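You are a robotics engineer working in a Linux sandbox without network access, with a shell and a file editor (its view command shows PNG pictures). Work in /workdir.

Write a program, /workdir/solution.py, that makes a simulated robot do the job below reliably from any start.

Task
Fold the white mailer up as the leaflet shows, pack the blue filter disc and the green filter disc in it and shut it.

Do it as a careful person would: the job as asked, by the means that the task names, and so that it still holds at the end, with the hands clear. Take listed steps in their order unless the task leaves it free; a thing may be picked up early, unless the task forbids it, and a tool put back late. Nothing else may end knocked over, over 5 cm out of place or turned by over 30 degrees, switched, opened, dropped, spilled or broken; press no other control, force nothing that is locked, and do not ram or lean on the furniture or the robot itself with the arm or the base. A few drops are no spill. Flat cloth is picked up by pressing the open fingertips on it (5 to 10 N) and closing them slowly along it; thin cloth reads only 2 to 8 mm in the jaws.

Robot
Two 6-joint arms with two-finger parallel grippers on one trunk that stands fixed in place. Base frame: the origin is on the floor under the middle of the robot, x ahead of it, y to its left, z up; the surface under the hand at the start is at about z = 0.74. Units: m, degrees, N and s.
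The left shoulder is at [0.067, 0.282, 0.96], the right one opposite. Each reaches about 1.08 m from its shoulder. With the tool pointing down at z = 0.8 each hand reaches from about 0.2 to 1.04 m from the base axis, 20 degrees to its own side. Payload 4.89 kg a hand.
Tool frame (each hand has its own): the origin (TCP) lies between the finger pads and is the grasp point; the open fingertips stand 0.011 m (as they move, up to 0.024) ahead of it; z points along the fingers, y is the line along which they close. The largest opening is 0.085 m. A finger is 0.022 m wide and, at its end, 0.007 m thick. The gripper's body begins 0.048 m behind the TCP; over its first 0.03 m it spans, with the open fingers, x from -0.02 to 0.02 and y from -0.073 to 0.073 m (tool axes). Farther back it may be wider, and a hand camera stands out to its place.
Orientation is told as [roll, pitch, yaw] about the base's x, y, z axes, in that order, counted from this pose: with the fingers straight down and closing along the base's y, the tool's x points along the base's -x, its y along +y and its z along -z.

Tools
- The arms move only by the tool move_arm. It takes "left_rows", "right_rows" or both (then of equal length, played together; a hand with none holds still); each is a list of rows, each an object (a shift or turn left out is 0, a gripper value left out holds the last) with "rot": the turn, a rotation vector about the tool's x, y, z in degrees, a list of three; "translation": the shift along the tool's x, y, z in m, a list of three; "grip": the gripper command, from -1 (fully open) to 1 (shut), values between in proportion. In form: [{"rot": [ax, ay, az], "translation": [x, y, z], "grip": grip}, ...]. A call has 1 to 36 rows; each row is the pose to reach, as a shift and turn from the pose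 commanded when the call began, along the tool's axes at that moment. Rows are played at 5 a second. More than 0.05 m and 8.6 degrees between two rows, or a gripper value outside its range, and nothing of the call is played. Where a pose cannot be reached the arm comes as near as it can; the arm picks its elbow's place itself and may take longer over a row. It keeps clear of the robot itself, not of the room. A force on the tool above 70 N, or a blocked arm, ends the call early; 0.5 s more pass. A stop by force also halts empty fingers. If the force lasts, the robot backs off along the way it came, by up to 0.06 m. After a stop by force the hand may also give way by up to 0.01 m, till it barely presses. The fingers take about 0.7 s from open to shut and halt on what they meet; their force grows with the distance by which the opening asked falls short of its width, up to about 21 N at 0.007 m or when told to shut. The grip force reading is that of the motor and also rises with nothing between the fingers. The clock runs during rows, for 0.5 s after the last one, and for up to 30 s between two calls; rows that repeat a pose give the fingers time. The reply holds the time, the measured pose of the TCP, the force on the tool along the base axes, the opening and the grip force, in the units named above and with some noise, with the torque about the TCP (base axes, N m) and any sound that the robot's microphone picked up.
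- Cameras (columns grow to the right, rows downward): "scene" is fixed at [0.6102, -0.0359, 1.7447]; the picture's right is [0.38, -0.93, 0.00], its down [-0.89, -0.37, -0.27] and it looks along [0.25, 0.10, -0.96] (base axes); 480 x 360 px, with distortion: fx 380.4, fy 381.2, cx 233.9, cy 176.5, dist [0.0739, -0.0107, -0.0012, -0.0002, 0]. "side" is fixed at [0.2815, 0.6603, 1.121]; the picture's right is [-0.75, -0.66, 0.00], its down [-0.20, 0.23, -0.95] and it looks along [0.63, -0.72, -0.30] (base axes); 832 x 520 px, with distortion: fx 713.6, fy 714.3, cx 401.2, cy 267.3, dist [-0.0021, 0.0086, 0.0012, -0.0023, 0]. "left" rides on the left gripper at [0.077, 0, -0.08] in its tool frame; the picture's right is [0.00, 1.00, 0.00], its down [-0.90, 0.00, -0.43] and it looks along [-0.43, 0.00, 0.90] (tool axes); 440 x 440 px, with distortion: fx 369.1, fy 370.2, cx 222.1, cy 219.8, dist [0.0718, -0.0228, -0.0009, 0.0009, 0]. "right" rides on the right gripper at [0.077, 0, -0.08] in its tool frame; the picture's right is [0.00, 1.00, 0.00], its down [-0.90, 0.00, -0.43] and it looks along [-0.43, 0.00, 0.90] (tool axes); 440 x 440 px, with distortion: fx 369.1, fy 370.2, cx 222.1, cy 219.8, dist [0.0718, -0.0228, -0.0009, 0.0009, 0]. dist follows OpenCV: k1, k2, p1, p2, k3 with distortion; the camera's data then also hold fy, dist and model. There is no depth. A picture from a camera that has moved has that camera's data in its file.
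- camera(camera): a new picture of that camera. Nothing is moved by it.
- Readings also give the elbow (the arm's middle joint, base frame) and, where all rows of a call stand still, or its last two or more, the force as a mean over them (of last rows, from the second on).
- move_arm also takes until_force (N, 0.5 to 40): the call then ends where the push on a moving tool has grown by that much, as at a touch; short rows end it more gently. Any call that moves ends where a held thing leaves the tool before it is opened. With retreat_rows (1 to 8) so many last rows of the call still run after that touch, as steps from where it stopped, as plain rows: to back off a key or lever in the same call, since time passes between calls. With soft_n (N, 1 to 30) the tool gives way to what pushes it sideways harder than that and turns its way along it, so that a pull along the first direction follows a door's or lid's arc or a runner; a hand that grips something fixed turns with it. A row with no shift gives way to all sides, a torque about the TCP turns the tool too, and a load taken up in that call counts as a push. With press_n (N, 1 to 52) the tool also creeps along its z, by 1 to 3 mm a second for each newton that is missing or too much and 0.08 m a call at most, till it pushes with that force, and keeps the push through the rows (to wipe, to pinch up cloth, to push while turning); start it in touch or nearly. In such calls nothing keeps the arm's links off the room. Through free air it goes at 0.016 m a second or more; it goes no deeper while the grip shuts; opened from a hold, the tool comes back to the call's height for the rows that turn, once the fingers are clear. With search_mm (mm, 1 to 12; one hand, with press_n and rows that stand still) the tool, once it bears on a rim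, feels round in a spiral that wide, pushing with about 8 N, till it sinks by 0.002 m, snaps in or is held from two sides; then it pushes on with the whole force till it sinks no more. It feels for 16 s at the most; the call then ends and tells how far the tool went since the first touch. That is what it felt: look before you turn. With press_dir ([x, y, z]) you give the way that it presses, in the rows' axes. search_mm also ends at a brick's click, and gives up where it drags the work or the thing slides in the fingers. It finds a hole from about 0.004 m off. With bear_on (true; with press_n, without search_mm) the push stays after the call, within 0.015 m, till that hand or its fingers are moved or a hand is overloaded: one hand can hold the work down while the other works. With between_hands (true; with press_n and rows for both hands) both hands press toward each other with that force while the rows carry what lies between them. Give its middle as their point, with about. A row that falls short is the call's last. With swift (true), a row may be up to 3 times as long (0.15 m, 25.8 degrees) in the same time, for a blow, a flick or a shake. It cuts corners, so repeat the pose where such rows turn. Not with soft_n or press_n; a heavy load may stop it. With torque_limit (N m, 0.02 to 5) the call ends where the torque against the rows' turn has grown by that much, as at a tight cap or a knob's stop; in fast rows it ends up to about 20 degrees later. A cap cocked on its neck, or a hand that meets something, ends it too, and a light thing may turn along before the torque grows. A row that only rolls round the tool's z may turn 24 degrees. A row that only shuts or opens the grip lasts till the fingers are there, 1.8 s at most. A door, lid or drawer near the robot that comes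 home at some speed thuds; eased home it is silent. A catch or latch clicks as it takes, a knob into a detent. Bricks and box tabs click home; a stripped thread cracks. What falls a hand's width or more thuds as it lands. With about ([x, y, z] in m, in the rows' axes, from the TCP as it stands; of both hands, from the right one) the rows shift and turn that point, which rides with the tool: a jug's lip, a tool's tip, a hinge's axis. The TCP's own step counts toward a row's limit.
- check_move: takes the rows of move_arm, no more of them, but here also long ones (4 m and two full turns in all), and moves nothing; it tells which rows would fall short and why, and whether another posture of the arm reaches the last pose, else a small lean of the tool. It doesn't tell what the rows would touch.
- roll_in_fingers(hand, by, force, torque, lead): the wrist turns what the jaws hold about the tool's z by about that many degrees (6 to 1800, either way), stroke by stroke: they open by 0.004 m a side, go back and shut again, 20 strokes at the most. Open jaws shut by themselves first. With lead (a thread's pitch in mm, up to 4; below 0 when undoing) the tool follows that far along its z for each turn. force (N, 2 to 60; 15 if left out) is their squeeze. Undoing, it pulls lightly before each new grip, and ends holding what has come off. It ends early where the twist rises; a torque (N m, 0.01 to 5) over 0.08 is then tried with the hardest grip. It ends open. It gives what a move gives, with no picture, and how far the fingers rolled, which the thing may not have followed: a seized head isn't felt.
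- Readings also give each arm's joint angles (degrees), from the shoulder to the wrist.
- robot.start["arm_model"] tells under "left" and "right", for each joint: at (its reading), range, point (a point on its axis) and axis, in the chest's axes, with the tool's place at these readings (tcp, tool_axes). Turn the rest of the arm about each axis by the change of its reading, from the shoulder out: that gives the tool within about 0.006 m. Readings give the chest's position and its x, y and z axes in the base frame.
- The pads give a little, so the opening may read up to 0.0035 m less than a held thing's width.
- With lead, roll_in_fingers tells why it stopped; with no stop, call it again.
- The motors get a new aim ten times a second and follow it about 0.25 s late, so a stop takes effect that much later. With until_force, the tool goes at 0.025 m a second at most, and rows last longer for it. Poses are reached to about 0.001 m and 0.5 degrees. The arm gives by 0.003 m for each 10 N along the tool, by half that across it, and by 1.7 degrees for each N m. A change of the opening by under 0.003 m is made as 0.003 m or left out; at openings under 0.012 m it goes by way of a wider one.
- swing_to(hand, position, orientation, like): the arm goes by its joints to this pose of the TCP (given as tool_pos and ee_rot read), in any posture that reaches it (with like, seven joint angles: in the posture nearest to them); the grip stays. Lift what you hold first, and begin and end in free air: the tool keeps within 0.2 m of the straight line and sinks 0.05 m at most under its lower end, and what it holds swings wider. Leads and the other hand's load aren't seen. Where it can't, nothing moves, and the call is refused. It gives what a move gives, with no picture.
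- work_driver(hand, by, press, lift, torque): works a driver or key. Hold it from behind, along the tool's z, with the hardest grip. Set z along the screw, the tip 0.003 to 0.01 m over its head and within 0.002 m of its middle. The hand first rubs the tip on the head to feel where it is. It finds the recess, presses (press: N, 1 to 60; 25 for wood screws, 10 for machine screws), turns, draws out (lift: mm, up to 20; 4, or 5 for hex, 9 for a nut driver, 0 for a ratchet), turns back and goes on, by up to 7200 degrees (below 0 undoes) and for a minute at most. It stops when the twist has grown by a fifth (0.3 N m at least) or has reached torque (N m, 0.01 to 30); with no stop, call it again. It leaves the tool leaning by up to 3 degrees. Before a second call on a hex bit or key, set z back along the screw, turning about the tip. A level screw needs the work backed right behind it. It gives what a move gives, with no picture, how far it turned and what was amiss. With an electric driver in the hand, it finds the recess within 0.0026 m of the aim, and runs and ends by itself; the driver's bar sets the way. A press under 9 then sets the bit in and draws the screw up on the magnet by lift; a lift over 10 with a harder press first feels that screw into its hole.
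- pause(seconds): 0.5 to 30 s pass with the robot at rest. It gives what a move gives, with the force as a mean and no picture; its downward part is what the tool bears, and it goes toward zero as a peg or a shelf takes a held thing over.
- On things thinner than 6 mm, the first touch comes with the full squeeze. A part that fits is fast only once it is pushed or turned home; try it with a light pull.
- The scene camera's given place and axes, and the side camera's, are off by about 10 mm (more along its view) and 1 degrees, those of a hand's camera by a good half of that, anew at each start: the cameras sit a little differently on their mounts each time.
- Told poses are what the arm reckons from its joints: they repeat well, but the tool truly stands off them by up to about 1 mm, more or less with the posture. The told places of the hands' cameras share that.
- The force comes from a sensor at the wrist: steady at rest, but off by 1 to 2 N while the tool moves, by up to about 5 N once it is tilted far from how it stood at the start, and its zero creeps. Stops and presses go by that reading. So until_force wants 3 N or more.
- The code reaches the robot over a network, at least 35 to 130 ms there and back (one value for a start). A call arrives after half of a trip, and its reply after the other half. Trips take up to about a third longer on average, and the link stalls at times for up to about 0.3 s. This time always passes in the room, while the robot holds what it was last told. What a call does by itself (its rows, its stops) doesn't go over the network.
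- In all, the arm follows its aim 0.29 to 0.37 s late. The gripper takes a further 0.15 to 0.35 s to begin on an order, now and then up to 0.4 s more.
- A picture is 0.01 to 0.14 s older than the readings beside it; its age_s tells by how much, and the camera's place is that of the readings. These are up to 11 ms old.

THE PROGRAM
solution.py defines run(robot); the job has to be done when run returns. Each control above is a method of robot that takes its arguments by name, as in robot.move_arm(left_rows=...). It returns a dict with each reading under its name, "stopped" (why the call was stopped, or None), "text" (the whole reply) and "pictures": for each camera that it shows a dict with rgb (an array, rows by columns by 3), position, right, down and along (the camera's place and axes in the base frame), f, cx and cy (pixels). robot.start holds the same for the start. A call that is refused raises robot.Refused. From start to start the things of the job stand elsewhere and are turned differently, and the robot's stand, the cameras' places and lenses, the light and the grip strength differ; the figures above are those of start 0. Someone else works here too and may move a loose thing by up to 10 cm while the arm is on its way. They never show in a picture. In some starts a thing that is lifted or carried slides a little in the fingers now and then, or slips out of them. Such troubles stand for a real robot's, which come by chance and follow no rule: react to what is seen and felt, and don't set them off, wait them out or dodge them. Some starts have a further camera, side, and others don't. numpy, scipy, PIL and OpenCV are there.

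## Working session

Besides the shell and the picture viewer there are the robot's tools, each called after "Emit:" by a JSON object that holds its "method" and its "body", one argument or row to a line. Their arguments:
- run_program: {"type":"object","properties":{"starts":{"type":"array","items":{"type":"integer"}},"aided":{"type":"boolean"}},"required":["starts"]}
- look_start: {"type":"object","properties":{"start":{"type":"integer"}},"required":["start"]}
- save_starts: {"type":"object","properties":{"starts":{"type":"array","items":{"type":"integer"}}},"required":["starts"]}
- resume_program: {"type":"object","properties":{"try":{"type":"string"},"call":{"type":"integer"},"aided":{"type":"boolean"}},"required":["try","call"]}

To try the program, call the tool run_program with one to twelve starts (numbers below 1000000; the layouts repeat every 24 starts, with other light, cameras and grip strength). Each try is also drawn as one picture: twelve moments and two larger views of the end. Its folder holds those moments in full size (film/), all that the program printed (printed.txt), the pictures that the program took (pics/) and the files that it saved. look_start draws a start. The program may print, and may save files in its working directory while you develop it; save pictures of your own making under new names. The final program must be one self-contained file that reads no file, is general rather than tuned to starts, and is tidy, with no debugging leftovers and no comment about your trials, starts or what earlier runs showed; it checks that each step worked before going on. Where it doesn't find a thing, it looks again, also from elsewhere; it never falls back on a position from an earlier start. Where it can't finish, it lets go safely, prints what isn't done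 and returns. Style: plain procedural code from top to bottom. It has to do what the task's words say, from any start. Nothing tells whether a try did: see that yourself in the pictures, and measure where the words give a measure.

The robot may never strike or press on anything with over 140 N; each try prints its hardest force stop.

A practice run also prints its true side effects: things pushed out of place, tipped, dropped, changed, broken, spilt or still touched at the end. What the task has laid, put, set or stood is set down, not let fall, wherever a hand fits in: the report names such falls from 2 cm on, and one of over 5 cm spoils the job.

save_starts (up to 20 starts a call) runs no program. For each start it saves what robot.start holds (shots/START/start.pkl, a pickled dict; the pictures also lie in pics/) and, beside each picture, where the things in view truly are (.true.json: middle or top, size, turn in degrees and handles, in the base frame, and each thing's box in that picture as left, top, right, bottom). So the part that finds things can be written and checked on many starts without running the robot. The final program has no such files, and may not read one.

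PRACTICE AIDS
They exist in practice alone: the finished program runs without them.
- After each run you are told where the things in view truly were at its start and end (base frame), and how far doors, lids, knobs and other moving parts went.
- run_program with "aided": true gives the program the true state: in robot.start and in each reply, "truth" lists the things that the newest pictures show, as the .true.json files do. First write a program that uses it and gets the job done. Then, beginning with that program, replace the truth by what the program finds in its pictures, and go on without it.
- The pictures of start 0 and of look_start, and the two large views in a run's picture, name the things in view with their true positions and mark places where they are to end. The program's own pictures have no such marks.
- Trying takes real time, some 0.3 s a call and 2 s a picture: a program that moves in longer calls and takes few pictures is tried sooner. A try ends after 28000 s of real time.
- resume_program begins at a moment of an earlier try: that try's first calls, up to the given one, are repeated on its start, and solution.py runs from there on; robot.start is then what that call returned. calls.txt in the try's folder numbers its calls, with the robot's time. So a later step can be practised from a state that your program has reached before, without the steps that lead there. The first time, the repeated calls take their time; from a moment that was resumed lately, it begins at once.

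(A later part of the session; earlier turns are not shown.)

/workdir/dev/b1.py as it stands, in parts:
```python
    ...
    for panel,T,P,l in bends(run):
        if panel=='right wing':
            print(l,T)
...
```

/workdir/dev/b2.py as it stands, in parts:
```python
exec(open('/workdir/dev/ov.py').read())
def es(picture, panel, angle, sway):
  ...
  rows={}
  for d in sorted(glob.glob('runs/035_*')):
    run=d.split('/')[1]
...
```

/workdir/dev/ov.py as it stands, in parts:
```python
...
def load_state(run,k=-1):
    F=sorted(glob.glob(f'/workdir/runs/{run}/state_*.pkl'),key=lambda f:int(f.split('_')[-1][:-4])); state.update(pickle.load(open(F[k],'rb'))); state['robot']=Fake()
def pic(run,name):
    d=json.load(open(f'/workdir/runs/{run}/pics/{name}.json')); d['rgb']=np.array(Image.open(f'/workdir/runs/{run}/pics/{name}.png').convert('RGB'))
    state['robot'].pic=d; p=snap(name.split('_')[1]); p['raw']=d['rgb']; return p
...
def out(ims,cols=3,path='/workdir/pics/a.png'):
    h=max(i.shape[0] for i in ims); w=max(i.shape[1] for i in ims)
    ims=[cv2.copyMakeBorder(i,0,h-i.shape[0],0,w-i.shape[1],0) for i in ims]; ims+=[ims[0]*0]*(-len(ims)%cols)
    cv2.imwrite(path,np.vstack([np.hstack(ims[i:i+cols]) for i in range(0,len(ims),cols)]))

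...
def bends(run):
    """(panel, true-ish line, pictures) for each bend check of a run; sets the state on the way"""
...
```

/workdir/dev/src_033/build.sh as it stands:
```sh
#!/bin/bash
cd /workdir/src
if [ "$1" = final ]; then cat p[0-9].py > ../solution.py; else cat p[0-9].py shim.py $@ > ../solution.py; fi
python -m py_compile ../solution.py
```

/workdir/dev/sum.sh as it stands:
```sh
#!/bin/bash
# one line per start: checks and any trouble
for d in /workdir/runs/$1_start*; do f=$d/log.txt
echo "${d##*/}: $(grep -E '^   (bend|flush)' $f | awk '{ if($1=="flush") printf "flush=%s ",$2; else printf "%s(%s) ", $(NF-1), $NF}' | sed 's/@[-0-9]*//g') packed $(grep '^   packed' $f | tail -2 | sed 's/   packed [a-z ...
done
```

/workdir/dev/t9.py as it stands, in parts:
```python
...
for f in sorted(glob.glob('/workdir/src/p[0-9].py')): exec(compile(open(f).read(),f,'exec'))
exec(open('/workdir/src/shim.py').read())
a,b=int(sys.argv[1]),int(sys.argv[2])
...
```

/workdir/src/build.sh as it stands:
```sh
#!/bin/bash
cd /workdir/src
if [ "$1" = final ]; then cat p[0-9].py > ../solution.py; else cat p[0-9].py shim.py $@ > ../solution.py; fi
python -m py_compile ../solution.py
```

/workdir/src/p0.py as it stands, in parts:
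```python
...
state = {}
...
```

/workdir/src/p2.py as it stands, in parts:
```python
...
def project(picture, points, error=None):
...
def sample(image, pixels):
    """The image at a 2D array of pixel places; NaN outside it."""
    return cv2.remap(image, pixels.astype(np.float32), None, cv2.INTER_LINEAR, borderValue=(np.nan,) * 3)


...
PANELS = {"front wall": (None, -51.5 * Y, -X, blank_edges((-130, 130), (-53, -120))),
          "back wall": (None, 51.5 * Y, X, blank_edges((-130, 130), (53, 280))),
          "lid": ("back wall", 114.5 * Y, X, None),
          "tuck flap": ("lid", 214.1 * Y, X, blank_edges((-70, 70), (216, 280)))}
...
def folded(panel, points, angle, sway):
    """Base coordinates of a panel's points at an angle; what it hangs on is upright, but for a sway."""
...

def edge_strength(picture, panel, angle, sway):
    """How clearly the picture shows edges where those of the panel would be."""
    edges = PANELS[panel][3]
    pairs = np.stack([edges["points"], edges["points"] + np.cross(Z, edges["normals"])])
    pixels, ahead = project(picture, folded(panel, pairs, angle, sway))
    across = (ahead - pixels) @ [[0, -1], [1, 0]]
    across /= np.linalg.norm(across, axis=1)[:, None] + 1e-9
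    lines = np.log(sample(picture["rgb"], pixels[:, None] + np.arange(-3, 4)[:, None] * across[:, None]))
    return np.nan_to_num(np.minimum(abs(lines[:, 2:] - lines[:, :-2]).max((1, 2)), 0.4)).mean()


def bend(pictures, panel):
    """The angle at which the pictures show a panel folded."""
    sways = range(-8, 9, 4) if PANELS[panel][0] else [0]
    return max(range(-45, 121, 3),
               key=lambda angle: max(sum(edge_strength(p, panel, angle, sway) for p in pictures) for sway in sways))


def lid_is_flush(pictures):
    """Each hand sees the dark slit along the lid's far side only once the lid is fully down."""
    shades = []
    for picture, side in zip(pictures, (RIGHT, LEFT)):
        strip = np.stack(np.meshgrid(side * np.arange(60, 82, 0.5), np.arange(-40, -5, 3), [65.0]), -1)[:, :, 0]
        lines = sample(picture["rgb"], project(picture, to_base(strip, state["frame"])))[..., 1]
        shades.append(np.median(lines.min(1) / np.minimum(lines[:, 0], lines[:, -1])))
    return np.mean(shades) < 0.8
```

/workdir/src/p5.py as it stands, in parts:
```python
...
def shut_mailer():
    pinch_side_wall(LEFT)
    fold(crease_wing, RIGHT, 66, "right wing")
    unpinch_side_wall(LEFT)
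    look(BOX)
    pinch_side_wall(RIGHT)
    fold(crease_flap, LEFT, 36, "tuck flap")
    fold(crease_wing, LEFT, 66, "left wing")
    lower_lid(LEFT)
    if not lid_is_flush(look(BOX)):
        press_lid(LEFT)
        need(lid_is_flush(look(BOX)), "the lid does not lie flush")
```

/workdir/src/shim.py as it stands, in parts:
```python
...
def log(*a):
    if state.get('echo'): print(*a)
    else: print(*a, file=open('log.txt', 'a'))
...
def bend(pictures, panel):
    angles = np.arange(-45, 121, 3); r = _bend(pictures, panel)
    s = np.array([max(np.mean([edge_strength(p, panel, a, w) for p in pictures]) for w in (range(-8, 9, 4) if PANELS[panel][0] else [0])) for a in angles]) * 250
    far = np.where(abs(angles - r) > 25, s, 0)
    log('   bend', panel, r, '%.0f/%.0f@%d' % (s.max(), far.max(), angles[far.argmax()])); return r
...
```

```bash
cd /workdir && python - <<'E'
s=open('src/p2.py').read()
old=s[s.index('def edge_strength'):s.index('def lid_is_flush')]
new='''def edge_strength(picture, panel, angle, sway):
    """How much of an edge the picture shows where those of the panel would be."""
    edges = PANELS[panel][3]
    pairs = np.stack([edges["points"], edges["points"] + np.cross(Z, edges["normals"])])
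    pixels, ahead = project(picture, folded(panel, pairs, angle, sway))
    lengths = np.linalg.norm(ahead - pixels, axis=1) + 1e-9
    across = (ahead - pixels) @ [[0, -1], [1, 0]] / lengths[:, None]
    lines = np.log(sample(picture["rgb"], pixels[:, None] + np.arange(-3, 4)[:, None] * across[:, None]))
    return np.mean(lengths * np.nan_to_num(np.minimum(abs(lines[:, 2:] - lines[:, :-2]).max((1, 2)), 0.4)))


def bend(pictures, panel):
    """The angle at which the pictures show a panel folded.

    A half-folded wing is seen edge-on and looks like the lid's side, so those angles are left out.
    """
    sways = range(-8, 9, 4) if PANELS[panel][0] else [0]
    return max((angle for angle in range(-45, 121, 3) if not ("wing" in panel and 18 < angle < 60)),
               key=lambda angle: max(sum(edge_strength(p, panel, angle, sway) for p in pictures) for sway in sways))


'''
open('src/p2.py','w').write(s.replace(old,new))
s=open('src/shim.py').read()
s=s.replace("angles = np.arange(-45, 121, 3); r","angles = np.array([a for a in range(-45, 121, 3) if not ('wing' in panel and 18 < a < 60)]); r")
open('src/shim.py','w').write(s)
E
cat > dev/b3.py <<'E'
exec(open('/workdir/dev/ov.py').read())
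def rep(P,panel):
    angles=np.array([a for a in range(-45, 121, 3) if not ('wing' in panel and 18 < a < 60)])
    s=np.array([max(np.mean([edge_strength(p,panel,a,w) for p in P]) for w in (range(-8,9,4) if PANELS[panel][0] else [0])) for a in angles])
    r=angles[s.argmax()]; far=np.where(angles<66 if r>=66 else angles>=66,s,0); return '%d %.2f@%d'%(r,far.max()/s.max(),angles[far.argmax()])
for d in sorted(glob.glob('runs/035_*')):
    run=d.split('/')[1]
    print(run,[rep(P,panel) for panel,T,P,l in bends(run) if 'wing' in panel])
run='034_start129'; load_state(run,1)
print(state['frame'])
for n,pn in (('289_left','left wing'),('292_right','right wing'),('306_right','right wing'),('335_left','left wing')): print(n,rep([pic(run,n)],pn))
E
python dev/b3.py; grep -E "slip|left the tool|pick_disc|disc " runs/035_start231/log.txt | cut -c1-200 | tail -40
```

```text
035_start205 ['96 0.32@63', '93 0.36@63']
035_start231 ['90 0.31@63', '96 0.31@63']
035_start256 ['93 0.40@63', '99 0.37@63', '99 0.43@63']
035_start281 ['96 0.27@63', '90 0.34@63']
035_start306 ['87 0.37@63', '93 0.40@63']
035_start331 ['90 0.32@63', '93 0.32@63']
035_start357 ['90 0.32@63', '99 0.34@63', '99 0.33@15']
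035_start383 ['93 0.40@63', '93 0.41@63']
[625.1 119.5 -90. ]
289_left -3 0.55@111
292_right -3 0.47@75
306_right 93 0.33@63
335_left 96 0.29@63
   disc blue left None err None
   disc green left None err None
   disc blue right None err None
   disc green right None err None
177 scoop_side_wall:939 t330 R[78 -0 31] F[-0 -1 0] w16.0 |  RIW=107 RWT=70 ['stopped in row 1 (right hand): the held thing left the tool; the commanded pose is now the measured one'] 
220 pick_disc:555 t408 L[-288 205 170] F[-0 -1 1] w85.3 |   
   disc blue left [892.9 408.1] err [ 1.9 -0.9]
222 pick_disc:555 t410 L[-295 247 55] F[-1 -0 1] w85.3 |   
   disc blue left [891.3 408. ] err [ 0.3 -1. ]
224 pick_disc:563 t412 L[-295 263 26] F[-1 -0 -0] w85.3 |   
225 pick_disc:564 t413 L[-295 263 8] F[-0 -0 0] w85.3 |   
226 pick_disc:565 t416 L[-295 263 7] F[-1 -0 -0] w54.1 |  blue:891,407,9 t0  
227 pick_disc:566 t417 L[-295 263 23] F[-1 -0 -0] w54.1 |  blue:891,407,25 t0  
== pack_first_disc blue [622.7 117.3 -90.7] edge 570.919245653459 off -0.4 2.0 0.7 t0 LFE=90 LIW=85 LOW=90 LWT=94 RFE=90 RIW=85 ROW=90 RWT=94 blue:-38,-4,12 t0 green:773,-349,9 t0
251 pick_disc:555 t466 R[464 95 170] F[-0 -0 0] w85.3 |   
   disc green right [ 771.4 -348.4] err [-1.6  0.6]
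253 pick_disc:555 t468 R[465 138 56] F[-0 -1 1] w85.3 |   
   disc green right [ 771.4 -348.2] err [-1.6  0.8]
255 pick_disc:563 t470 R[463 154 26] F[0 -0 0] w85.3 |   
256 pick_disc:564 t471 R[464 155 7] F[0 -1 1] w85.3 |   
257 pick_disc:565 t474 R[464 154 6] F[-1 -1 0] w54.7 |   
258 pick_disc:566 t475 R[464 154 23] F[-0 -0 0] w54.7 |  green:772,-348,26 t0  
263 carry:572 t486 R[215 11 22] F[-0 -0 1] w0.0 |  green:671,-156,9 t0 ['stopped in row 11 (right hand): the held thing left the tool; the commanded pose is now the measured one'] 
   disc blue left [618.5 155.2] err [-1.5 -0.8]
   disc green left None err None
   disc blue right [619.5 157.6] err [-0.5  1.6]
   disc green right None err None
   disc blue scene [624.4 155.5] err [ 4.4 -0.5]
   disc green scene [ 671.7 -154.8] err [0.7 1.2]
   disc blue right None err None
   disc green right [ 671.3 -153.8] err [0.3 2.2]
275 pick_disc:555 t506 R[271 -8 170] F[-1 -0 0] w85.3 |   
   disc green right [ 669.4 -154.6] err [-1.6  1.4]
277 pick_disc:555 t508 R[272 32 55] F[0 0 1] w85.3 |   
   disc green right [ 669.9 -155.2] err [-1.1  0.8]
279 pick_disc:563 t509 R[272 50 26] F[-0 -1 1] w85.3 |   
280 pick_disc:564 t510 R[272 50 7] F[-0 -1 1] w85.3 |   
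281 pick_disc:565 t512 R[273 50 7] F[-0 -1 0] w54.7 |   
282 pick_disc:566 t514 R[273 50 22] F[0 -0 -0] w54.7 |  green:671,-156,25 t0  
== pack_second_disc green 1 [622.8 117.5 -90.7] edge 570.919245653459 off -0.2 1.8 0.7 t0 LFE=90 LIW=85 LOW=90 LWT=94 RFE=90 RIW=85 ROW=90 RWT=94 blue:-38,-4,12 t0 green:19,14,12 t0
```

```bash
cd /workdir && src/build.sh
```

```text
(no output)
```

Emit:
{"method": "run_program", "body": {
  "starts": [154,256,357,406,412,432,444,466],
  "aided": true
}}

```text
start 154: the program ran to its end; ended at 551 s after 294 calls; force stops 0; side effects: none; picture: runs/036_start154/film.png
truly, at the start (base frame, m): white mailer middle [0.79, 0.001, 0.741], turned 36.0 degrees; blue filter disc middle [0.938, 0.267, 0.749], turned 165.0 degrees; white mailer inside top [0.788, 0.004, 0.743], turned 36.0 degrees; green filter disc middle [0.8, -0.248, 0.749], turned -44.0 degrees; white mailer left inner wall middle [0.642, -0.108, 0.741], turned to -0.0 degrees (shut 90.0, open 0.0); white mailer left wall top middle [0.669, -0.088, 0.741], turned to -0.0 degrees (shut 90.0, open 0.0); white mailer left front ear middle [0.756, -0.125, 0.741], turned to -0.0 degrees (shut 90.0, open 0.0); white mailer left outer wall middle [0.697, -0.067, 0.741], turned to -0.0 degrees (shut 90.0, open 0.0); white mailer left back ear middle [0.659, 0.006, 0.741], turned to 0.0 degrees (shut 90.0, open 0.0); white mailer front wall middle [0.839, -0.066, 0.741], turned to 0.0 degrees (shut 90.0, open 0.0); white mailer tuck flap middle [0.647, 0.196, 0.741], turned to -0.0 degrees (shut 90.0, open 0.0); white mailer lid middle [0.693, 0.134, 0.741], turned to -0.0 degrees (shut 90.0, open 0.0); white mailer left lid wing middle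 [0.616, 0.077, 0.741], turned to 0.0 degrees (shut 90.0, open 0.0); white mailer right lid wing middle [0.769, 0.19, 0.741], turned to 0.0 degrees (shut 90.0, open 0.0); white mailer back wall middle [0.741, 0.068, 0.741], turned to -0.0 degrees (shut 90.0, open 0.0); white mailer right front ear middle [0.921, -0.004, 0.741], turned to -0.0 degrees (shut 90.0, open 0.0)
truly, at the end (base frame, m): white mailer middle [0.621, 0.12, 0.741], turned -90.0 degrees; blue filter disc middle [0.615, 0.161, 0.752], turned 164.0 degrees; white mailer inside top [0.625, 0.12, 0.743], turned -90.0 degrees; green filter disc middle [0.639, 0.1, 0.752], turned -73.0 degrees; white mailer left wall top middle [0.621, 0.2, 0.804], turned to 93.2 degrees (shut 90.0, open 0.0); white mailer left outer wall middle [0.621, 0.203, 0.773], turned to 89.6 degrees (shut 90.0, open 0.0); white mailer left front ear middle [0.591, 0.2, 0.772], turned to 89.4 degrees (shut 90.0, open 0.0); white mailer left lid wing middle [0.622, 0.192, 0.78], turned to 89.0 degrees (shut 90.0, open 0.0); white mailer left inner wall middle [0.621, 0.196, 0.773], turned to 86.2 degrees (shut 90.0, open 0.0); white mailer left back ear middle [0.649, 0.2, 0.771], turned to 89.5 degrees (shut 90.0, open 0.0); white mailer lid middle [0.621, 0.12, 0.803], turned to 91.0 degrees (shut 90.0, open 0.0); white mailer tuck flap middle [0.572, 0.12, 0.773], turned to 88.6 degrees (shut 90.0, open 0.0); white mailer front wall middle [0.569, 0.12, 0.773], turned to 89.2 degrees (shut 90.0, open 0.0); white mailer back wall middle [0.672, 0.12, 0.773], turned to 91.2 degrees (shut 90.0, open 0.0); white mailer right wall top middle [0.621, 0.04, 0.804], turned to 93.3 degrees (shut 90.0, open 0.0); white mailer right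 outer wall middle [0.621, 0.036, 0.773], turned to 89.6 degrees (shut 90.0, open 0.0)
truly, parts that move: white mailer left inner wall turns from 90 (shut) to 0 (open) degrees: -0 at the start, -0 to 109.3 on the way, 86.2 at the end; white mailer left wall top turns from 90 (shut) to 0 (open) degrees: -0 at the start, -0 to 99.3 on the way, 93.2 at the end; white mailer left front ear turns from 90 (shut) to 0 (open) degrees: -0 at the start, -75.1 to 164 on the way, 89.4 at the end; white mailer left outer wall turns from 90 (shut) to 0 (open) degrees: -0 at the start, -0 to 90.3 on the way, 89.6 at the end; white mailer left back ear turns from 90 (shut) to 0 (open) degrees: 0 at the start, -70.4 to 162.8 on the way, 89.5 at the end; white mailer front wall turns from 90 (shut) to 0 (open) degrees: 0 at the start, -0.7 to 163 on the way, 89.2 at the end; white mailer tuck flap turns from 90 (shut) to 0 (open) degrees: -0 at the start, -0 to 122.8 on the way, 88.6 at the end; white mailer lid turns from 90 (shut) to 0 (open) degrees: -0 at the start, -1.8 to 91 on the way, 91 at the end
The mailer is folded, packed and shut.

start 256: the program ran to its end; ended at 599 s after 312 calls; force stops 0; side effects: none; picture: runs/036_start256/film.png
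truly, at the start (base frame, m): white mailer middle [0.848, 0.006, 0.741], turned 55.0 degrees; blue filter disc middle [0.84, 0.296, 0.749], turned 65.0 degrees; white mailer inside top [0.845, 0.008, 0.743], turned 55.0 degrees; green filter disc middle [0.993, -0.129, 0.749], turned -122.0 degrees; white mailer left inner wall middle [0.744, -0.146, 0.741], turned to -0.0 degrees (shut 90.0, open 0.0); white mailer left wall top middle [0.763, -0.118, 0.741], turned to -0.0 degrees (shut 90.0, open 0.0); white mailer left outer wall middle [0.783, -0.089, 0.741], turned to -0.0 degrees (shut 90.0, open 0.0); white mailer left back ear middle [0.723, -0.033, 0.741], turned to 0.0 degrees (shut 90.0, open 0.0); white mailer left front ear middle [0.857, -0.125, 0.741], turned to -0.0 degrees (shut 90.0, open 0.0); white mailer left lid wing middle [0.659, 0.02, 0.741], turned to 0.0 degrees (shut 90.0, open 0.0); white mailer back wall middle [0.779, 0.053, 0.741], turned to -0.0 degrees (shut 90.0, open 0.0); white mailer front wall middle [0.916, -0.041, 0.741], turned to 0.0 degrees (shut 90.0, open 0.0)
truly, at the end (base frame, m): white mailer middle [0.664, 0.116, 0.741], turned -93.0 degrees; blue filter disc middle [0.653, 0.152, 0.752], turned 70.0 degrees; white mailer inside top [0.668, 0.116, 0.743], turned -93.0 degrees; green filter disc middle [0.681, 0.092, 0.752], turned -156.0 degrees; white mailer left wall top middle [0.667, 0.196, 0.804], turned to 92.6 degrees (shut 90.0, open 0.0); white mailer left outer wall middle [0.667, 0.2, 0.773], turned to 89.6 degrees (shut 90.0, open 0.0); white mailer left front ear middle [0.638, 0.198, 0.772], turned to 89.4 degrees (shut 90.0, open 0.0); white mailer left lid wing middle [0.668, 0.188, 0.779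], turned to 90.8 degrees (shut 90.0, open 0.0); white mailer left inner wall middle [0.667, 0.192, 0.774], turned to 86.8 degrees (shut 90.0, open 0.0); white mailer left back ear middle [0.696, 0.195, 0.771], turned to 89.5 degrees (shut 90.0, open 0.0); white mailer lid middle [0.664, 0.116, 0.802], turned to 91.2 degrees (shut 90.0, open 0.0); white mailer front wall middle [0.612, 0.119, 0.773], turned to 89.2 degrees (shut 90.0, open 0.0); white mailer tuck flap middle [0.615, 0.118, 0.772], turned to 88.4 degrees (shut 90.0, open 0.0); white mailer back wall middle [0.714, 0.114, 0.773], turned to 91.1 degrees (shut 90.0, open 0.0); white mailer right wall top middle [0.66, 0.036, 0.804], turned to 93.6 degrees (shut 90.0, open 0.0); white mailer right outer wall middle [0.66, 0.033, 0.773], turned to 89.6 degrees (shut 90.0, open 0.0)
truly, parts that move: white mailer left inner wall turns from 90 (shut) to 0 (open) degrees: -0 at the start, -0 to 108.6 on the way, 86.8 at the end; white mailer left wall top turns from 90 (shut) to 0 (open) degrees: -0 at the start, -0 to 99.4 on the way, 92.6 at the end; white mailer left outer wall turns from 90 (shut) to 0 (open) degrees: -0 at the start, -2 to 90.4 on the way, 89.6 at the end; white mailer left back ear turns from 90 (shut) to 0 (open) degrees: 0 at the start, -72.5 to 165 on the way, 89.5 at the end; white mailer left front ear turns from 90 (shut) to 0 (open) degrees: -0 at the start, -75 to 169 on the way, 89.4 at the end; white mailer left lid wing turns from 90 (shut) to 0 (open) degrees: 0 at the start, -9.7 to 166.6 on the way, 90.8 at the end; white mailer back wall turns from 90 (shut) to 0 (open) degrees: -0 at the start, -1.2 to 162.6 on the way, 91.1 at the end; white mailer front wall turns from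 90 (shut) to 0 (open) degrees: 0 at the start, -0.7 to 162.9 on the way, 89.2 at the end
The mailer is folded, packed and shut.

start 357: the program ran to its end; ended at 639 s after 327 calls; force stops 0; side effects: none; picture: runs/036_start357/film.png
truly, at the start (base frame, m): white mailer middle [0.783, 0.154, 0.741], turned -41.0 degrees; blue filter disc middle [0.727, 0.363, 0.749], turned -91.0 degrees; white mailer inside top [0.786, 0.157, 0.743], turned -41.0 degrees; green filter disc middle [0.869, -0.076, 0.749], turned -126.0 degrees; white mailer left inner wall middle [0.645, 0.275, 0.741], turned to -0.0 degrees (shut 90.0, open 0.0); white mailer left wall top middle [0.671, 0.253, 0.741], turned to -0.0 degrees (shut 90.0, open 0.0); white mailer left outer wall middle [0.697, 0.23, 0.741], turned to -0.0 degrees (shut 90.0, open 0.0); white mailer left back ear middle [0.76, 0.283, 0.741], turned to 0.0 degrees (shut 90.0, open 0.0); white mailer left front ear middle [0.652, 0.16, 0.741], turned to -0.0 degrees (shut 90.0, open 0.0); white mailer left lid wing middle [0.821, 0.34, 0.741], turned to 0.0 degrees (shut 90.0, open 0.0); white mailer back wall middle [0.838, 0.216, 0.741], turned to -0.0 degrees (shut 90.0, open 0.0); white mailer lid middle [0.892, 0.277, 0.741], turned to -0.0 degrees (shut 90.0, open 0.0); white mailer front wall middle [0.728, 0.092, 0.741], turned to 0.0 degrees (shut 90.0, open 0.0)
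truly, at the end (base frame, m): white mailer middle [0.619, 0.12, 0.741], turned -91.0 degrees; blue filter disc middle [0.612, 0.161, 0.752], turned -88.0 degrees; white mailer inside top [0.623, 0.12, 0.743], turned -91.0 degrees; green filter disc middle [0.634, 0.102, 0.752], turned -155.0 degrees; white mailer left wall top middle [0.621, 0.2, 0.804], turned to 93.0 degrees (shut 90.0, open 0.0); white mailer left outer wall middle [0.621, 0.203, 0.773], turned to 89.6 degrees (shut 90.0, open 0.0); white mailer left front ear middle [0.592, 0.2, 0.772], turned to 89.4 degrees (shut 90.0, open 0.0); white mailer left lid wing middle [0.622, 0.191, 0.779], turned to 90.5 degrees (shut 90.0, open 0.0); white mailer left inner wall middle [0.621, 0.196, 0.773], turned to 86.3 degrees (shut 90.0, open 0.0); white mailer left back ear middle [0.649, 0.199, 0.771], turned to 89.5 degrees (shut 90.0, open 0.0); white mailer lid middle [0.62, 0.12, 0.802], turned to 91.5 degrees (shut 90.0, open 0.0); white mailer front wall middle [0.567, 0.121, 0.773], turned to 89.2 degrees (shut 90.0, open 0.0); white mailer tuck flap middle [0.57, 0.121, 0.772], turned to 88.1 degrees (shut 90.0, open 0.0); white mailer back wall middle [0.67, 0.119, 0.773], turned to 91.2 degrees (shut 90.0, open 0.0); white mailer right wall top middle [0.618, 0.039, 0.804], turned to 92.9 degrees (shut 90.0, open 0.0); white mailer right outer wall middle [0.618, 0.036, 0.773], turned to 89.6 degrees (shut 90.0, open 0.0)
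truly, parts that move: white mailer left inner wall turns from 90 (shut) to 0 (open) degrees: -0 at the start, -0 to 108.8 on the way, 86.3 at the end; white mailer left wall top turns from 90 (shut) to 0 (open) degrees: -0 at the start, -0 to 99.4 on the way, 93 at the end; white mailer left outer wall turns from 90 (shut) to 0 (open) degrees: -0 at the start, -0 to 90.4 on the way, 89.6 at the end; white mailer left back ear turns from 90 (shut) to 0 (open) degrees: 0 at the start, -74.1 to 163.7 on the way, 89.5 at the end; white mailer left front ear turns from 90 (shut) to 0 (open) degrees: -0 at the start, -56.3 to 165.8 on the way, 89.4 at the end; white mailer left lid wing turns from 90 (shut) to 0 (open) degrees: 0 at the start, -13.4 to 166.9 on the way, 90.5 at the end; white mailer back wall turns from 90 (shut) to 0 (open) degrees: -0 at the start, -1.3 to 162.9 on the way, 91.2 at the end; white mailer lid turns from 90 (shut) to 0 (open) degrees: -0 at the start, -2 to 91.5 on the way, 91.5 at the end
The mailer is folded, packed and shut.

start 406: the program ran to its end; ended at 585 s after 285 calls; force stops 0; side effects: none; picture: runs/036_start406/film.png
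truly, at the start (base frame, m): white mailer middle [0.713, -0.091, 0.741], turned -78.0 degrees; blue filter disc middle [0.957, 0.142, 0.749], turned 9.0 degrees; white mailer inside top [0.717, -0.091, 0.743], turned -78.0 degrees; green filter disc middle [0.881, -0.267, 0.749], turned 177.0 degrees; white mailer left inner wall middle [0.675, 0.088, 0.741], turned to -0.0 degrees (shut 90.0, open 0.0); white mailer left wall top middle [0.682, 0.055, 0.741], turned to -0.0 degrees (shut 90.0, open 0.0); white mailer left outer wall middle [0.689, 0.021, 0.741], turned to -0.0 degrees (shut 90.0, open 0.0); white mailer left back ear middle [0.772, 0.026, 0.741], turned to 0.0 degrees (shut 90.0, open 0.0); white mailer left lid wing middle [0.854, 0.035, 0.741], turned to 0.0 degrees (shut 90.0, open 0.0); white mailer left front ear middle [0.612, -0.008, 0.741], turned to -0.0 degrees (shut 90.0, open 0.0); white mailer right front ear middle [0.654, -0.208, 0.741], turned to -0.0 degrees (shut 90.0, open 0.0); white mailer right inner wall middle [0.75, -0.271, 0.741], turned to -0.0 degrees (shut 90.0, open 0.0); white mailer right wall top middle [0.743, -0.238, 0.741], turned to -0.0 degrees (shut 90.0, open 0.0); white mailer right outer wall middle [0.736, -0.204, 0.741], turned to -0.0 degrees (shut 90.0, open 0.0); white mailer front wall middle [0.632, -0.108, 0.741], turned to 0.0 degrees (shut 90.0, open 0.0); white mailer back wall middle [0.794, -0.074, 0.741], turned to -0.0 degrees (shut 90.0, open 0.0)
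truly, at the end (base frame, m): white mailer middle [0.621, 0.115, 0.741], turned -91.0 degrees; blue filter disc middle [0.615, 0.154, 0.752], turned 12.0 degrees; white mailer inside top [0.625, 0.115, 0.743], turned -91.0 degrees; green filter disc middle [0.637, 0.096, 0.752], turned 147.0 degrees; white mailer left wall top middle [0.623, 0.195, 0.804], turned to 93.1 degrees (shut 90.0, open 0.0); white mailer left outer wall middle [0.623, 0.198, 0.773], turned to 89.6 degrees (shut 90.0, open 0.0); white mailer left front ear middle [0.594, 0.195, 0.772], turned to 89.4 degrees (shut 90.0, open 0.0); white mailer left lid wing middle [0.624, 0.186, 0.779], turned to 91.7 degrees (shut 90.0, open 0.0); white mailer left inner wall middle [0.623, 0.191, 0.773], turned to 86.2 degrees (shut 90.0, open 0.0); white mailer left back ear middle [0.651, 0.194, 0.771], turned to 89.5 degrees (shut 90.0, open 0.0); white mailer lid middle [0.622, 0.115, 0.802], turned to 91.5 degrees (shut 90.0, open 0.0); white mailer front wall middle [0.57, 0.116, 0.773], turned to 89.2 degrees (shut 90.0, open 0.0); white mailer tuck flap middle [0.573, 0.116, 0.772], turned to 88.1 degrees (shut 90.0, open 0.0); white mailer back wall middle [0.672, 0.114, 0.773], turned to 91.2 degrees (shut 90.0, open 0.0); white mailer right wall top middle [0.62, 0.034, 0.804], turned to 92.9 degrees (shut 90.0, open 0.0); white mailer right outer wall middle [0.62, 0.031, 0.773], turned to 89.6 degrees (shut 90.0, open 0.0)
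truly, parts that move: white mailer left inner wall turns from 90 (shut) to 0 (open) degrees: -0 at the start, -0 to 99 on the way, 86.2 at the end; white mailer left wall top turns from 90 (shut) to 0 (open) degrees: -0 at the start, -0 to 99.4 on the way, 93.1 at the end; white mailer left outer wall turns from 90 (shut) to 0 (open) degrees: -0 at the start, -0 to 90.3 on the way, 89.6 at the end; white mailer left back ear turns from 90 (shut) to 0 (open) degrees: 0 at the start, -74.4 to 164.8 on the way, 89.5 at the end; white mailer left lid wing turns from 90 (shut) to 0 (open) degrees: 0 at the start, -15.2 to 167.1 on the way, 91.7 at the end; white mailer left front ear turns from 90 (shut) to 0 (open) degrees: -0 at the start, -76.7 to 167 on the way, 89.4 at the end; white mailer right front ear turns from 90 (shut) to 0 (open) degrees: -0 at the start, -76.7 to 165.6 on the way, 89.4 at the end; white mailer right inner wall turns from 90 (shut) to 0 (open) degrees: -0 at the start, -0 to 110.7 on the way, 86.4 at the end
The mailer is folded, packed and shut.

start 412: the program ran to its end; ended at 558 s after 300 calls; force stops 0; side effects: none; picture: runs/036_start412/film.png
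truly, at the start (base frame, m): white mailer middle [0.731, 0.006, 0.741], turned -87.0 degrees; blue filter disc middle [0.762, 0.321, 0.749], turned 98.0 degrees; white mailer inside top [0.735, 0.006, 0.743], turned -87.0 degrees; green filter disc middle [0.957, -0.314, 0.749], turned -62.0 degrees; white mailer right inner wall middle [0.74, -0.177, 0.741], turned to -0.0 degrees (shut 90.0, open 0.0); white mailer left inner wall middle [0.722, 0.19, 0.741], turned to -0.0 degrees (shut 90.0, open 0.0); white mailer right wall top middle [0.739, -0.143, 0.741], turned to -0.0 degrees (shut 90.0, open 0.0); white mailer left wall top middle [0.724, 0.156, 0.741], turned to -0.0 degrees (shut 90.0, open 0.0); white mailer left front ear middle [0.645, 0.105, 0.741], turned to -0.0 degrees (shut 90.0, open 0.0); white mailer right outer wall middle [0.737, -0.109, 0.741], turned to -0.0 degrees (shut 90.0, open 0.0); white mailer left outer wall middle [0.726, 0.121, 0.741], turned to -0.0 degrees (shut 90.0, open 0.0); white mailer right front ear middle [0.655, -0.1, 0.741], turned to -0.0 degrees (shut 90.0, open 0.0); white mailer right back ear middle [0.818, -0.092, 0.741], turned to 0.0 degrees (shut 90.0, open 0.0); white mailer left back ear middle [0.808, 0.113, 0.741], turned to 0.0 degrees (shut 90.0, open 0.0); white mailer front wall middle [0.649, 0.002, 0.741], turned to 0.0 degrees (shut 90.0, open 0.0); white mailer right lid wing middle [0.9, -0.08, 0.741], turned to 0.0 degrees (shut 90.0, open 0.0)
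truly, at the end (base frame, m): white mailer middle [0.668, 0.118, 0.741], turned -90.0 degrees; blue filter disc middle [0.661, 0.157, 0.752], turned 99.0 degrees; white mailer inside top [0.672, 0.118, 0.743], turned -90.0 degrees; green filter disc middle [0.68, 0.1, 0.752], turned -90.0 degrees; white mailer left wall top middle [0.668, 0.199, 0.804], turned to 93.0 degrees (shut 90.0, open 0.0); white mailer left outer wall middle [0.668, 0.202, 0.773], turned to 89.6 degrees (shut 90.0, open 0.0); white mailer left front ear middle [0.639, 0.199, 0.772], turned to 89.4 degrees (shut 90.0, open 0.0); white mailer left lid wing middle [0.67, 0.191, 0.779], turned to 89.0 degrees (shut 90.0, open 0.0); white mailer left inner wall middle [0.668, 0.195, 0.773], turned to 86.4 degrees (shut 90.0, open 0.0); white mailer left back ear middle [0.696, 0.199, 0.771], turned to 89.5 degrees (shut 90.0, open 0.0); white mailer lid middle [0.668, 0.118, 0.802], turned to 91.5 degrees (shut 90.0, open 0.0); white mailer front wall middle [0.616, 0.118, 0.773], turned to 89.2 degrees (shut 90.0, open 0.0); white mailer tuck flap middle [0.619, 0.118, 0.772], turned to 88.1 degrees (shut 90.0, open 0.0); white mailer back wall middle [0.719, 0.119, 0.773], turned to 91.2 degrees (shut 90.0, open 0.0); white mailer right wall top middle [0.668, 0.038, 0.804], turned to 93.0 degrees (shut 90.0, open 0.0); white mailer right outer wall middle [0.668, 0.035, 0.773], turned to 89.6 degrees (shut 90.0, open 0.0)
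truly, parts that move: white mailer right inner wall turns from 90 (shut) to 0 (open) degrees: -0 at the start, -0 to 110.4 on the way, 86.3 at the end; white mailer left inner wall turns from 90 (shut) to 0 (open) degrees: -0 at the start, -0 to 109.7 on the way, 86.4 at the end; white mailer right wall top turns from 90 (shut) to 0 (open) degrees: -0 at the start, -1.1 to 94.4 on the way, 93 at the end; white mailer left wall top turns from 90 (shut) to 0 (open) degrees: -0 at the start, -0 to 99.5 on the way, 93 at the end; white mailer left front ear turns from 90 (shut) to 0 (open) degrees: -0 at the start, -75.5 to 169 on the way, 89.4 at the end; white mailer right outer wall turns from 90 (shut) to 0 (open) degrees: -0 at the start, -1.1 to 90.4 on the way, 89.6 at the end; white mailer left outer wall turns from 90 (shut) to 0 (open) degrees: -0 at the start, -0 to 90.3 on the way, 89.6 at the end; white mailer right front ear turns from 90 (shut) to 0 (open) degrees: -0 at the start, -75.5 to 167 on the way, 89.4 at the end
The mailer is folded, packed and shut.

start 432: the program ran to its end; ended at 581 s after 306 calls; force stops 0; side effects: none; picture: runs/036_start432/film.png
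truly, at the start (base frame, m): white mailer middle [0.761, 0.049, 0.741], turned -128.0 degrees; blue filter disc middle [0.798, 0.322, 0.749], turned -18.0 degrees; white mailer inside top [0.764, 0.046, 0.743], turned -128.0 degrees; green filter disc middle [0.983, -0.28, 0.749], turned -164.0 degrees; white mailer left front ear middle [0.759, 0.18, 0.741], turned to -0.0 degrees (shut 90.0, open 0.0); white mailer front wall middle [0.695, 0.099, 0.741], turned to 0.0 degrees (shut 90.0, open 0.0); white mailer left outer wall middle [0.831, 0.14, 0.741], turned to -0.0 degrees (shut 90.0, open 0.0); white mailer right inner wall middle [0.648, -0.096, 0.741], turned to -0.0 degrees (shut 90.0, open 0.0); white mailer left wall top middle [0.853, 0.167, 0.741], turned to -0.0 degrees (shut 90.0, open 0.0); white mailer right front ear middle [0.634, 0.018, 0.741], turned to -0.0 degrees (shut 90.0, open 0.0); white mailer left inner wall middle [0.873, 0.194, 0.741], turned to -0.0 degrees (shut 90.0, open 0.0); white mailer right lid wing middle [0.833, -0.127, 0.741], turned to 0.0 degrees (shut 90.0, open 0.0); white mailer right back ear middle [0.763, -0.082, 0.741], turned to 0.0 degrees (shut 90.0, open 0.0); white mailer right wall top middle [0.669, -0.07, 0.741], turned to -0.0 degrees (shut 90.0, open 0.0); white mailer right outer wall middle [0.69, -0.042, 0.741], turned to -0.0 degrees (shut 90.0, open 0.0); white mailer left back ear middle [0.888, 0.08, 0.741], turned to 0.0 degrees (shut 90.0, open 0.0)
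truly, at the end (base frame, m): white mailer middle [0.672, 0.121, 0.741], turned -89.0 degrees; blue filter disc middle [0.661, 0.162, 0.752], turned -9.0 degrees; white mailer inside top [0.676, 0.121, 0.743], turned -89.0 degrees; green filter disc middle [0.688, 0.103, 0.752], turned 165.0 degrees; white mailer left wall top middle [0.671, 0.201, 0.804], turned to 93.1 degrees (shut 90.0, open 0.0); white mailer left outer wall middle [0.671, 0.204, 0.773], turned to 89.6 degrees (shut 90.0, open 0.0); white mailer left front ear middle [0.642, 0.201, 0.772], turned to 89.4 degrees (shut 90.0, open 0.0); white mailer left lid wing middle [0.673, 0.193, 0.779], turned to 89.3 degrees (shut 90.0, open 0.0); white mailer left inner wall middle [0.672, 0.197, 0.773], turned to 86.2 degrees (shut 90.0, open 0.0); white mailer left back ear middle [0.7, 0.201, 0.771], turned to 89.5 degrees (shut 90.0, open 0.0); white mailer lid middle [0.673, 0.121, 0.802], turned to 91.3 degrees (shut 90.0, open 0.0); white mailer front wall middle [0.62, 0.12, 0.773], turned to 89.3 degrees (shut 90.0, open 0.0); white mailer tuck flap middle [0.623, 0.12, 0.772], turned to 88.3 degrees (shut 90.0, open 0.0); white mailer back wall middle [0.723, 0.121, 0.773], turned to 91.1 degrees (shut 90.0, open 0.0); white mailer right wall top middle [0.673, 0.041, 0.804], turned to 93.5 degrees (shut 90.0, open 0.0); white mailer right outer wall middle [0.673, 0.037, 0.773], turned to 89.6 degrees (shut 90.0, open 0.0)
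truly, parts that move: white mailer left front ear turns from 90 (shut) to 0 (open) degrees: -0 at the start, -75.8 to 165.5 on the way, 89.4 at the end; white mailer front wall turns from 90 (shut) to 0 (open) degrees: 0 at the start, -0.7 to 163 on the way, 89.3 at the end; white mailer left outer wall turns from 90 (shut) to 0 (open) degrees: -0 at the start, -0 to 90.3 on the way, 89.6 at the end; white mailer right inner wall turns from 90 (shut) to 0 (open) degrees: -0 at the start, -0 to 109.8 on the way, 85.8 at the end; white mailer left wall top turns from 90 (shut) to 0 (open) degrees: -0 at the start, -0 to 99.4 on the way, 93.1 at the end; white mailer right front ear turns from 90 (shut) to 0 (open) degrees: -0 at the start, -75.8 to 164.9 on the way, 89.4 at the end; white mailer left inner wall turns from 90 (shut) to 0 (open) degrees: -0 at the start, -0 to 109.2 on the way, 86.2 at the end; white mailer right lid wing turns from 90 (shut) to 0 (open) degrees: 0 at the start, 0 to 171.2 on the way, 89.7 at the end
The mailer is folded, packed and shut.

start 444: the program ran to its end; ended at 591 s after 318 calls; force stops 0; side effects: none; picture: runs/036_start444/film.png
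truly, at the start (base frame, m): white mailer middle [0.757, -0.16, 0.741], turned -48.0 degrees; blue filter disc middle [0.806, 0.147, 0.749], turned 133.0 degrees; white mailer inside top [0.76, -0.157, 0.743], turned -48.0 degrees; green filter disc middle [0.978, -0.349, 0.749], turned 40.0 degrees; white mailer left inner wall middle [0.633, -0.024, 0.741], turned to -0.0 degrees (shut 90.0, open 0.0); white mailer left wall top middle [0.656, -0.049, 0.741], turned to -0.0 degrees (shut 90.0, open 0.0); white mailer left outer wall middle [0.68, -0.075, 0.741], turned to -0.0 degrees (shut 90.0, open 0.0); white mailer left back ear middle [0.748, -0.029, 0.741], turned to 0.0 degrees (shut 90.0, open 0.0); white mailer left front ear middle [0.628, -0.139, 0.741], turned to -0.0 degrees (shut 90.0, open 0.0); white mailer front wall middle [0.696, -0.216, 0.741], turned to 0.0 degrees (shut 90.0, open 0.0); white mailer left lid wing middle [0.815, 0.021, 0.741], turned to 0.0 degrees (shut 90.0, open 0.0); white mailer right front ear middle [0.765, -0.291, 0.741], turned to -0.0 degrees (shut 90.0, open 0.0); white mailer right outer wall middle [0.834, -0.245, 0.741], turned to -0.0 degrees (shut 90.0, open 0.0); white mailer back wall middle [0.818, -0.104, 0.741], turned to -0.0 degrees (shut 90.0, open 0.0); white mailer right wall top middle [0.858, -0.271, 0.741], turned to -0.0 degrees (shut 90.0, open 0.0); white mailer lid middle [0.879, -0.05, 0.741], turned to -0.0 degrees (shut 90.0, open 0.0)
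truly, at the end (base frame, m): white mailer middle [0.671, 0.119, 0.741], turned -90.0 degrees; blue filter disc middle [0.675, 0.162, 0.752], turned 109.0 degrees; white mailer inside top [0.675, 0.119, 0.743], turned -90.0 degrees; green filter disc middle [0.686, 0.1, 0.752], turned 10.0 degrees; white mailer left wall top middle [0.672, 0.2, 0.804], turned to 92.9 degrees (shut 90.0, open 0.0); white mailer left outer wall middle [0.672, 0.203, 0.773], turned to 89.6 degrees (shut 90.0, open 0.0); white mailer left front ear middle [0.642, 0.2, 0.772], turned to 89.4 degrees (shut 90.0, open 0.0); white mailer left lid wing middle [0.673, 0.192, 0.779], turned to 89.2 degrees (shut 90.0, open 0.0); white mailer left inner wall middle [0.672, 0.196, 0.774], turned to 86.4 degrees (shut 90.0, open 0.0); white mailer left back ear middle [0.7, 0.199, 0.771], turned to 89.5 degrees (shut 90.0, open 0.0); white mailer lid middle [0.671, 0.119, 0.802], turned to 91.3 degrees (shut 90.0, open 0.0); white mailer front wall middle [0.619, 0.12, 0.773], turned to 89.2 degrees (shut 90.0, open 0.0); white mailer tuck flap middle [0.622, 0.12, 0.772], turned to 88.2 degrees (shut 90.0, open 0.0); white mailer back wall middle [0.722, 0.119, 0.773], turned to 91.2 degrees (shut 90.0, open 0.0); white mailer right wall top middle [0.671, 0.039, 0.804], turned to 92.4 degrees (shut 90.0, open 0.0); white mailer right outer wall middle [0.67, 0.036, 0.773], turned to 89.6 degrees (shut 90.0, open 0.0)
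truly, parts that move: white mailer left inner wall turns from 90 (shut) to 0 (open) degrees: -0 at the start, -0 to 108.6 on the way, 86.4 at the end; white mailer left wall top turns from 90 (shut) to 0 (open) degrees: -0 at the start, -0 to 99.5 on the way, 92.9 at the end; white mailer left outer wall turns from 90 (shut) to 0 (open) degrees: -0 at the start, -0 to 90.4 on the way, 89.6 at the end; white mailer left back ear turns from 90 (shut) to 0 (open) degrees: 0 at the start, -69.7 to 162.7 on the way, 89.5 at the end; white mailer left front ear turns from 90 (shut) to 0 (open) degrees: -0 at the start, -76.4 to 166.3 on the way, 89.4 at the end; white mailer front wall turns from 90 (shut) to 0 (open) degrees: 0 at the start, -0.9 to 163.2 on the way, 89.2 at the end; white mailer left lid wing turns from 90 (shut) to 0 (open) degrees: 0 at the start, -13.6 to 166.1 on the way, 89.2 at the end; white mailer right front ear turns from 90 (shut) to 0 (open) degrees: -0 at the start, -76.4 to 165.1 on the way, 89.4 at the end
The mailer is folded, packed and shut.

start 466: the program ran to its end; ended at 570 s after 295 calls; force stops 0; side effects: none; picture: runs/036_start466/film.png
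truly, at the start (base frame, m): white mailer middle [0.79, 0.001, 0.741], turned 36.0 degrees; blue filter disc middle [0.938, 0.267, 0.749], turned 165.0 degrees; white mailer inside top [0.788, 0.004, 0.743], turned 36.0 degrees; green filter disc middle [0.8, -0.248, 0.749], turned -44.0 degrees; white mailer left inner wall middle [0.642, -0.108, 0.741], turned to -0.0 degrees (shut 90.0, open 0.0); white mailer left wall top middle [0.669, -0.088, 0.741], turned to -0.0 degrees (shut 90.0, open 0.0); white mailer left front ear middle [0.756, -0.125, 0.741], turned to -0.0 degrees (shut 90.0, open 0.0); white mailer left outer wall middle [0.697, -0.067, 0.741], turned to -0.0 degrees (shut 90.0, open 0.0); white mailer left back ear middle [0.659, 0.006, 0.741], turned to 0.0 degrees (shut 90.0, open 0.0); white mailer front wall middle [0.839, -0.066, 0.741], turned to 0.0 degrees (shut 90.0, open 0.0)
truly, at the end (base frame, m): white mailer middle [0.619, 0.119, 0.741], turned -91.0 degrees; blue filter disc middle [0.615, 0.16, 0.752], turned 161.0 degrees; white mailer inside top [0.623, 0.119, 0.743], turned -91.0 degrees; green filter disc middle [0.635, 0.099, 0.752], turned -75.0 degrees; white mailer left wall top middle [0.619, 0.199, 0.804], turned to 93.2 degrees (shut 90.0, open 0.0); white mailer left outer wall middle [0.62, 0.203, 0.773], turned to 89.6 degrees (shut 90.0, open 0.0); white mailer left front ear middle [0.59, 0.2, 0.772], turned to 89.4 degrees (shut 90.0, open 0.0); white mailer left lid wing middle [0.621, 0.19, 0.779], turned to 91.6 degrees (shut 90.0, open 0.0); white mailer left inner wall middle [0.619, 0.195, 0.773], turned to 86.2 degrees (shut 90.0, open 0.0); white mailer left back ear middle [0.648, 0.199, 0.771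], turned to 89.5 degrees (shut 90.0, open 0.0); white mailer lid middle [0.619, 0.119, 0.802], turned to 91.5 degrees (shut 90.0, open 0.0); white mailer front wall middle [0.567, 0.12, 0.773], turned to 89.2 degrees (shut 90.0, open 0.0); white mailer tuck flap middle [0.57, 0.12, 0.772], turned to 88.1 degrees (shut 90.0, open 0.0); white mailer back wall middle [0.669, 0.119, 0.773], turned to 91.2 degrees (shut 90.0, open 0.0); white mailer right wall top middle [0.618, 0.039, 0.804], turned to 93.0 degrees (shut 90.0, open 0.0); white mailer right outer wall middle [0.618, 0.036, 0.773], turned to 89.6 degrees (shut 90.0, open 0.0)
truly, parts that move: white mailer left inner wall turns from 90 (shut) to 0 (open) degrees: -0 at the start, -0 to 110.7 on the way, 86.2 at the end; white mailer left wall top turns from 90 (shut) to 0 (open) degrees: -0 at the start, -0 to 99.4 on the way, 93.2 at the end; white mailer left front ear turns from 90 (shut) to 0 (open) degrees: -0 at the start, -76 to 165.1 on the way, 89.4 at the end; white mailer left outer wall turns from 90 (shut) to 0 (open) degrees: -0 at the start, -0.8 to 90.3 on the way, 89.6 at the end; white mailer left back ear turns from 90 (shut) to 0 (open) degrees: 0 at the start, -73.3 to 164.8 on the way, 89.5 at the end; white mailer front wall turns from 90 (shut) to 0 (open) degrees: 0 at the start, -0.9 to 163.1 on the way, 89.2 at the end; white mailer tuck flap turns from 90 (shut) to 0 (open) degrees: -0 at the start, -0 to 123.3 on the way, 88.1 at the end; white mailer lid turns from 90 (shut) to 0 (open) degrees: -0 at the start, -2.3 to 91.5 on the way, 91.5 at the end
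The mailer is folded, packed and shut.
```

```bash
cd /workdir && dev/sum.sh 036; grep -h "left the tool" runs/036_*/log.txt | cut -c1-130 | sed 's/stopped in row//' 
```

```text
036_start154: 36(52/19) 42(87/42) 90(43/14) 90(51/17) 87(67/37) 90(71/30) 90(65/29) 84(68/30) 93(113/53) 54(80/38) 93(96/54) flush=True  packed  [-39.  -6.] [22. 16.] survey 1532  picks 4 slips 0 
036_start256: 36(45/21) 36(86/47) 90(37/13) 90(57/22) 93(79/34) 87(88/33) 87(70/28) 84(77/33) 93(86/34) 63(81/41) 93(118/66) flush=True  packed  [-33. -11.] [25. 17.] survey 1397  picks 6 slips 0 
036_start357: 36(52/21) 39(86/43) 102(25/18) 87(53/21) 90(78/33) 90(81/34) 90(70/23) 90(74/34) 96(98/35) 57(81/35) 90(115/69) flush=True  packed  [-38.  -8.] [15. 14.] survey 1476  picks 8 slips 0 
036_start406: 36(49/18) 39(80/39) 102(21/18) 93(51/18) 93(65/24) 90(71/37) 90(65/26) 87(68/29) 90(107/50) 54(83/38) 93(119/68) flush=True  packed  [-37.  -7.] [21. 15.] survey 1544  picks 4 slips 0 
036_start412: 36(52/20) 39(87/43) 90(44/15) 90(56/21) 90(72/38) 87(82/39) 93(68/28) 90(73/33) 93(112/51) 57(79/36) 93(114/62) flush=True  packed  [-37.  -7.] [17. 12.] survey 1531  picks 6 slips 0 
036_start432: 36(49/20) 42(76/39) 90(43/15) 90(50/19) 90(65/29) 87(69/29) 90(62/20) 90(63/30) 93(102/55) 57(81/34) 90(107/63) flush=True  packed  [-38. -11.] [21. 14.] survey 1465  picks 6 slips 0 
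036_start444: 36(50/18) 39(84/40) 90(45/12) 93(56/19) 93(72/32) 90(76/33) 90(80/37) 87(83/36) 96(125/45) 57(80/37) 90(86/49) flush=True  packed  [-41.   3.] [21. 14.] survey 1534  picks 8 slips 1 
036_start466: 36(48/19) 39(81/41) 90(38/14) 90(50/18) 90(70/27) 90(75/31) 93(63/22) 90(70/30) 90(86/56) 57(80/32) 93(112/56) flush=True  packed  [-39.  -3.] [21. 16.] survey 1571  picks 4 slips 0 
161 scoop_side_wall:942 t297 L[-74 -1 26] F[-0 -1 -0] w22.4 |  LIW=68 [' 1 (left hand): the held thing left the tool
286 lower_lid:1162 t538 L[-10 -34 81] F[-1 -0 4] w39.6 | off -0.8 -5.9 -0.4 t0 L=79 TF=99 blue:-41,-5,12 t0 green:19,18,12 t0 ['st
160 scoop_side_wall:942 t299 R[73 0 23] F[1 0 -1] w24.0 |  RIW=66 [' 1 (right hand): the held thing left the tool; t
304 lower_lid:1162 t586 L[-11 -33 85] F[-0 -0 0] w38.4 | off -2.0 -6.3 -0.2 t0 L=76 TF=101 blue:-35,-12,11 t0 green:23,18,11 t0 ['
151 scoop_side_wall:942 t307 L[-73 -0 23] F[0 0 0] w24.4 |  LIW=62 [' 1 (left hand): the held thing left the tool; t
154 scoop_side_wall:942 t312 L[-78 -0 30] F[1 0 -0] w14.0 | off -0.0 -0.2 0.0 t0 LIW=99 LWT=80 ['heard: click', ' 1 
277 lower_lid:1162 t571 L[-10 -34 80] F[1 2 2] w39.1 | off -1.2 -6.3 -0.2 t0 L=81 TF=98 blue:-38,-7,12 t0 green:18,16,12 t0 ['stop
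292 lower_lid:1162 t546 L[-10 -32 86] F[-1 -1 1] w39.2 | off 0.5 -4.9 0.3 t0 L=74 TF=102 blue:-38,-7,12 t0 green:18,12,12 t0 ['sto
298 lower_lid:1162 t567 L[-10 -31 86] F[1 0 2] w39.6 | off -1.2 -3.4 0.0 t0 L=72 TF=103 blue:-40,-11,12 t0 green:18,15,12 t0 ['sto
31 carry:575 t41 L[-391 415 21] F[0 0 1] w43.5 |  blue:806,327,9 t0 [' 9 (left hand): the held thing left the tool; 
310 lower_lid:1162 t579 L[-10 -35 79] F[-0 2 2] w39.2 | off -0.5 -5.8 -0.2 t0 L=82 TF=97 blue:-42,3,12 t0 green:19,14,12 t0 ['stop
162 scoop_side_wall:942 t308 L[-75 0 28] F[0 -1 -0] w21.2 |  LIW=73 LWT=91 [' 1 (left hand): the held thing left the
287 lower_lid:1162 t556 L[-10 -33 86] F[2 3 3] w39.6 | off -0.1 -5.8 -0.1 t0 L=74 TF=102 blue:-40,-4,12 t0 green:19,16,12 t0 ['sto
```

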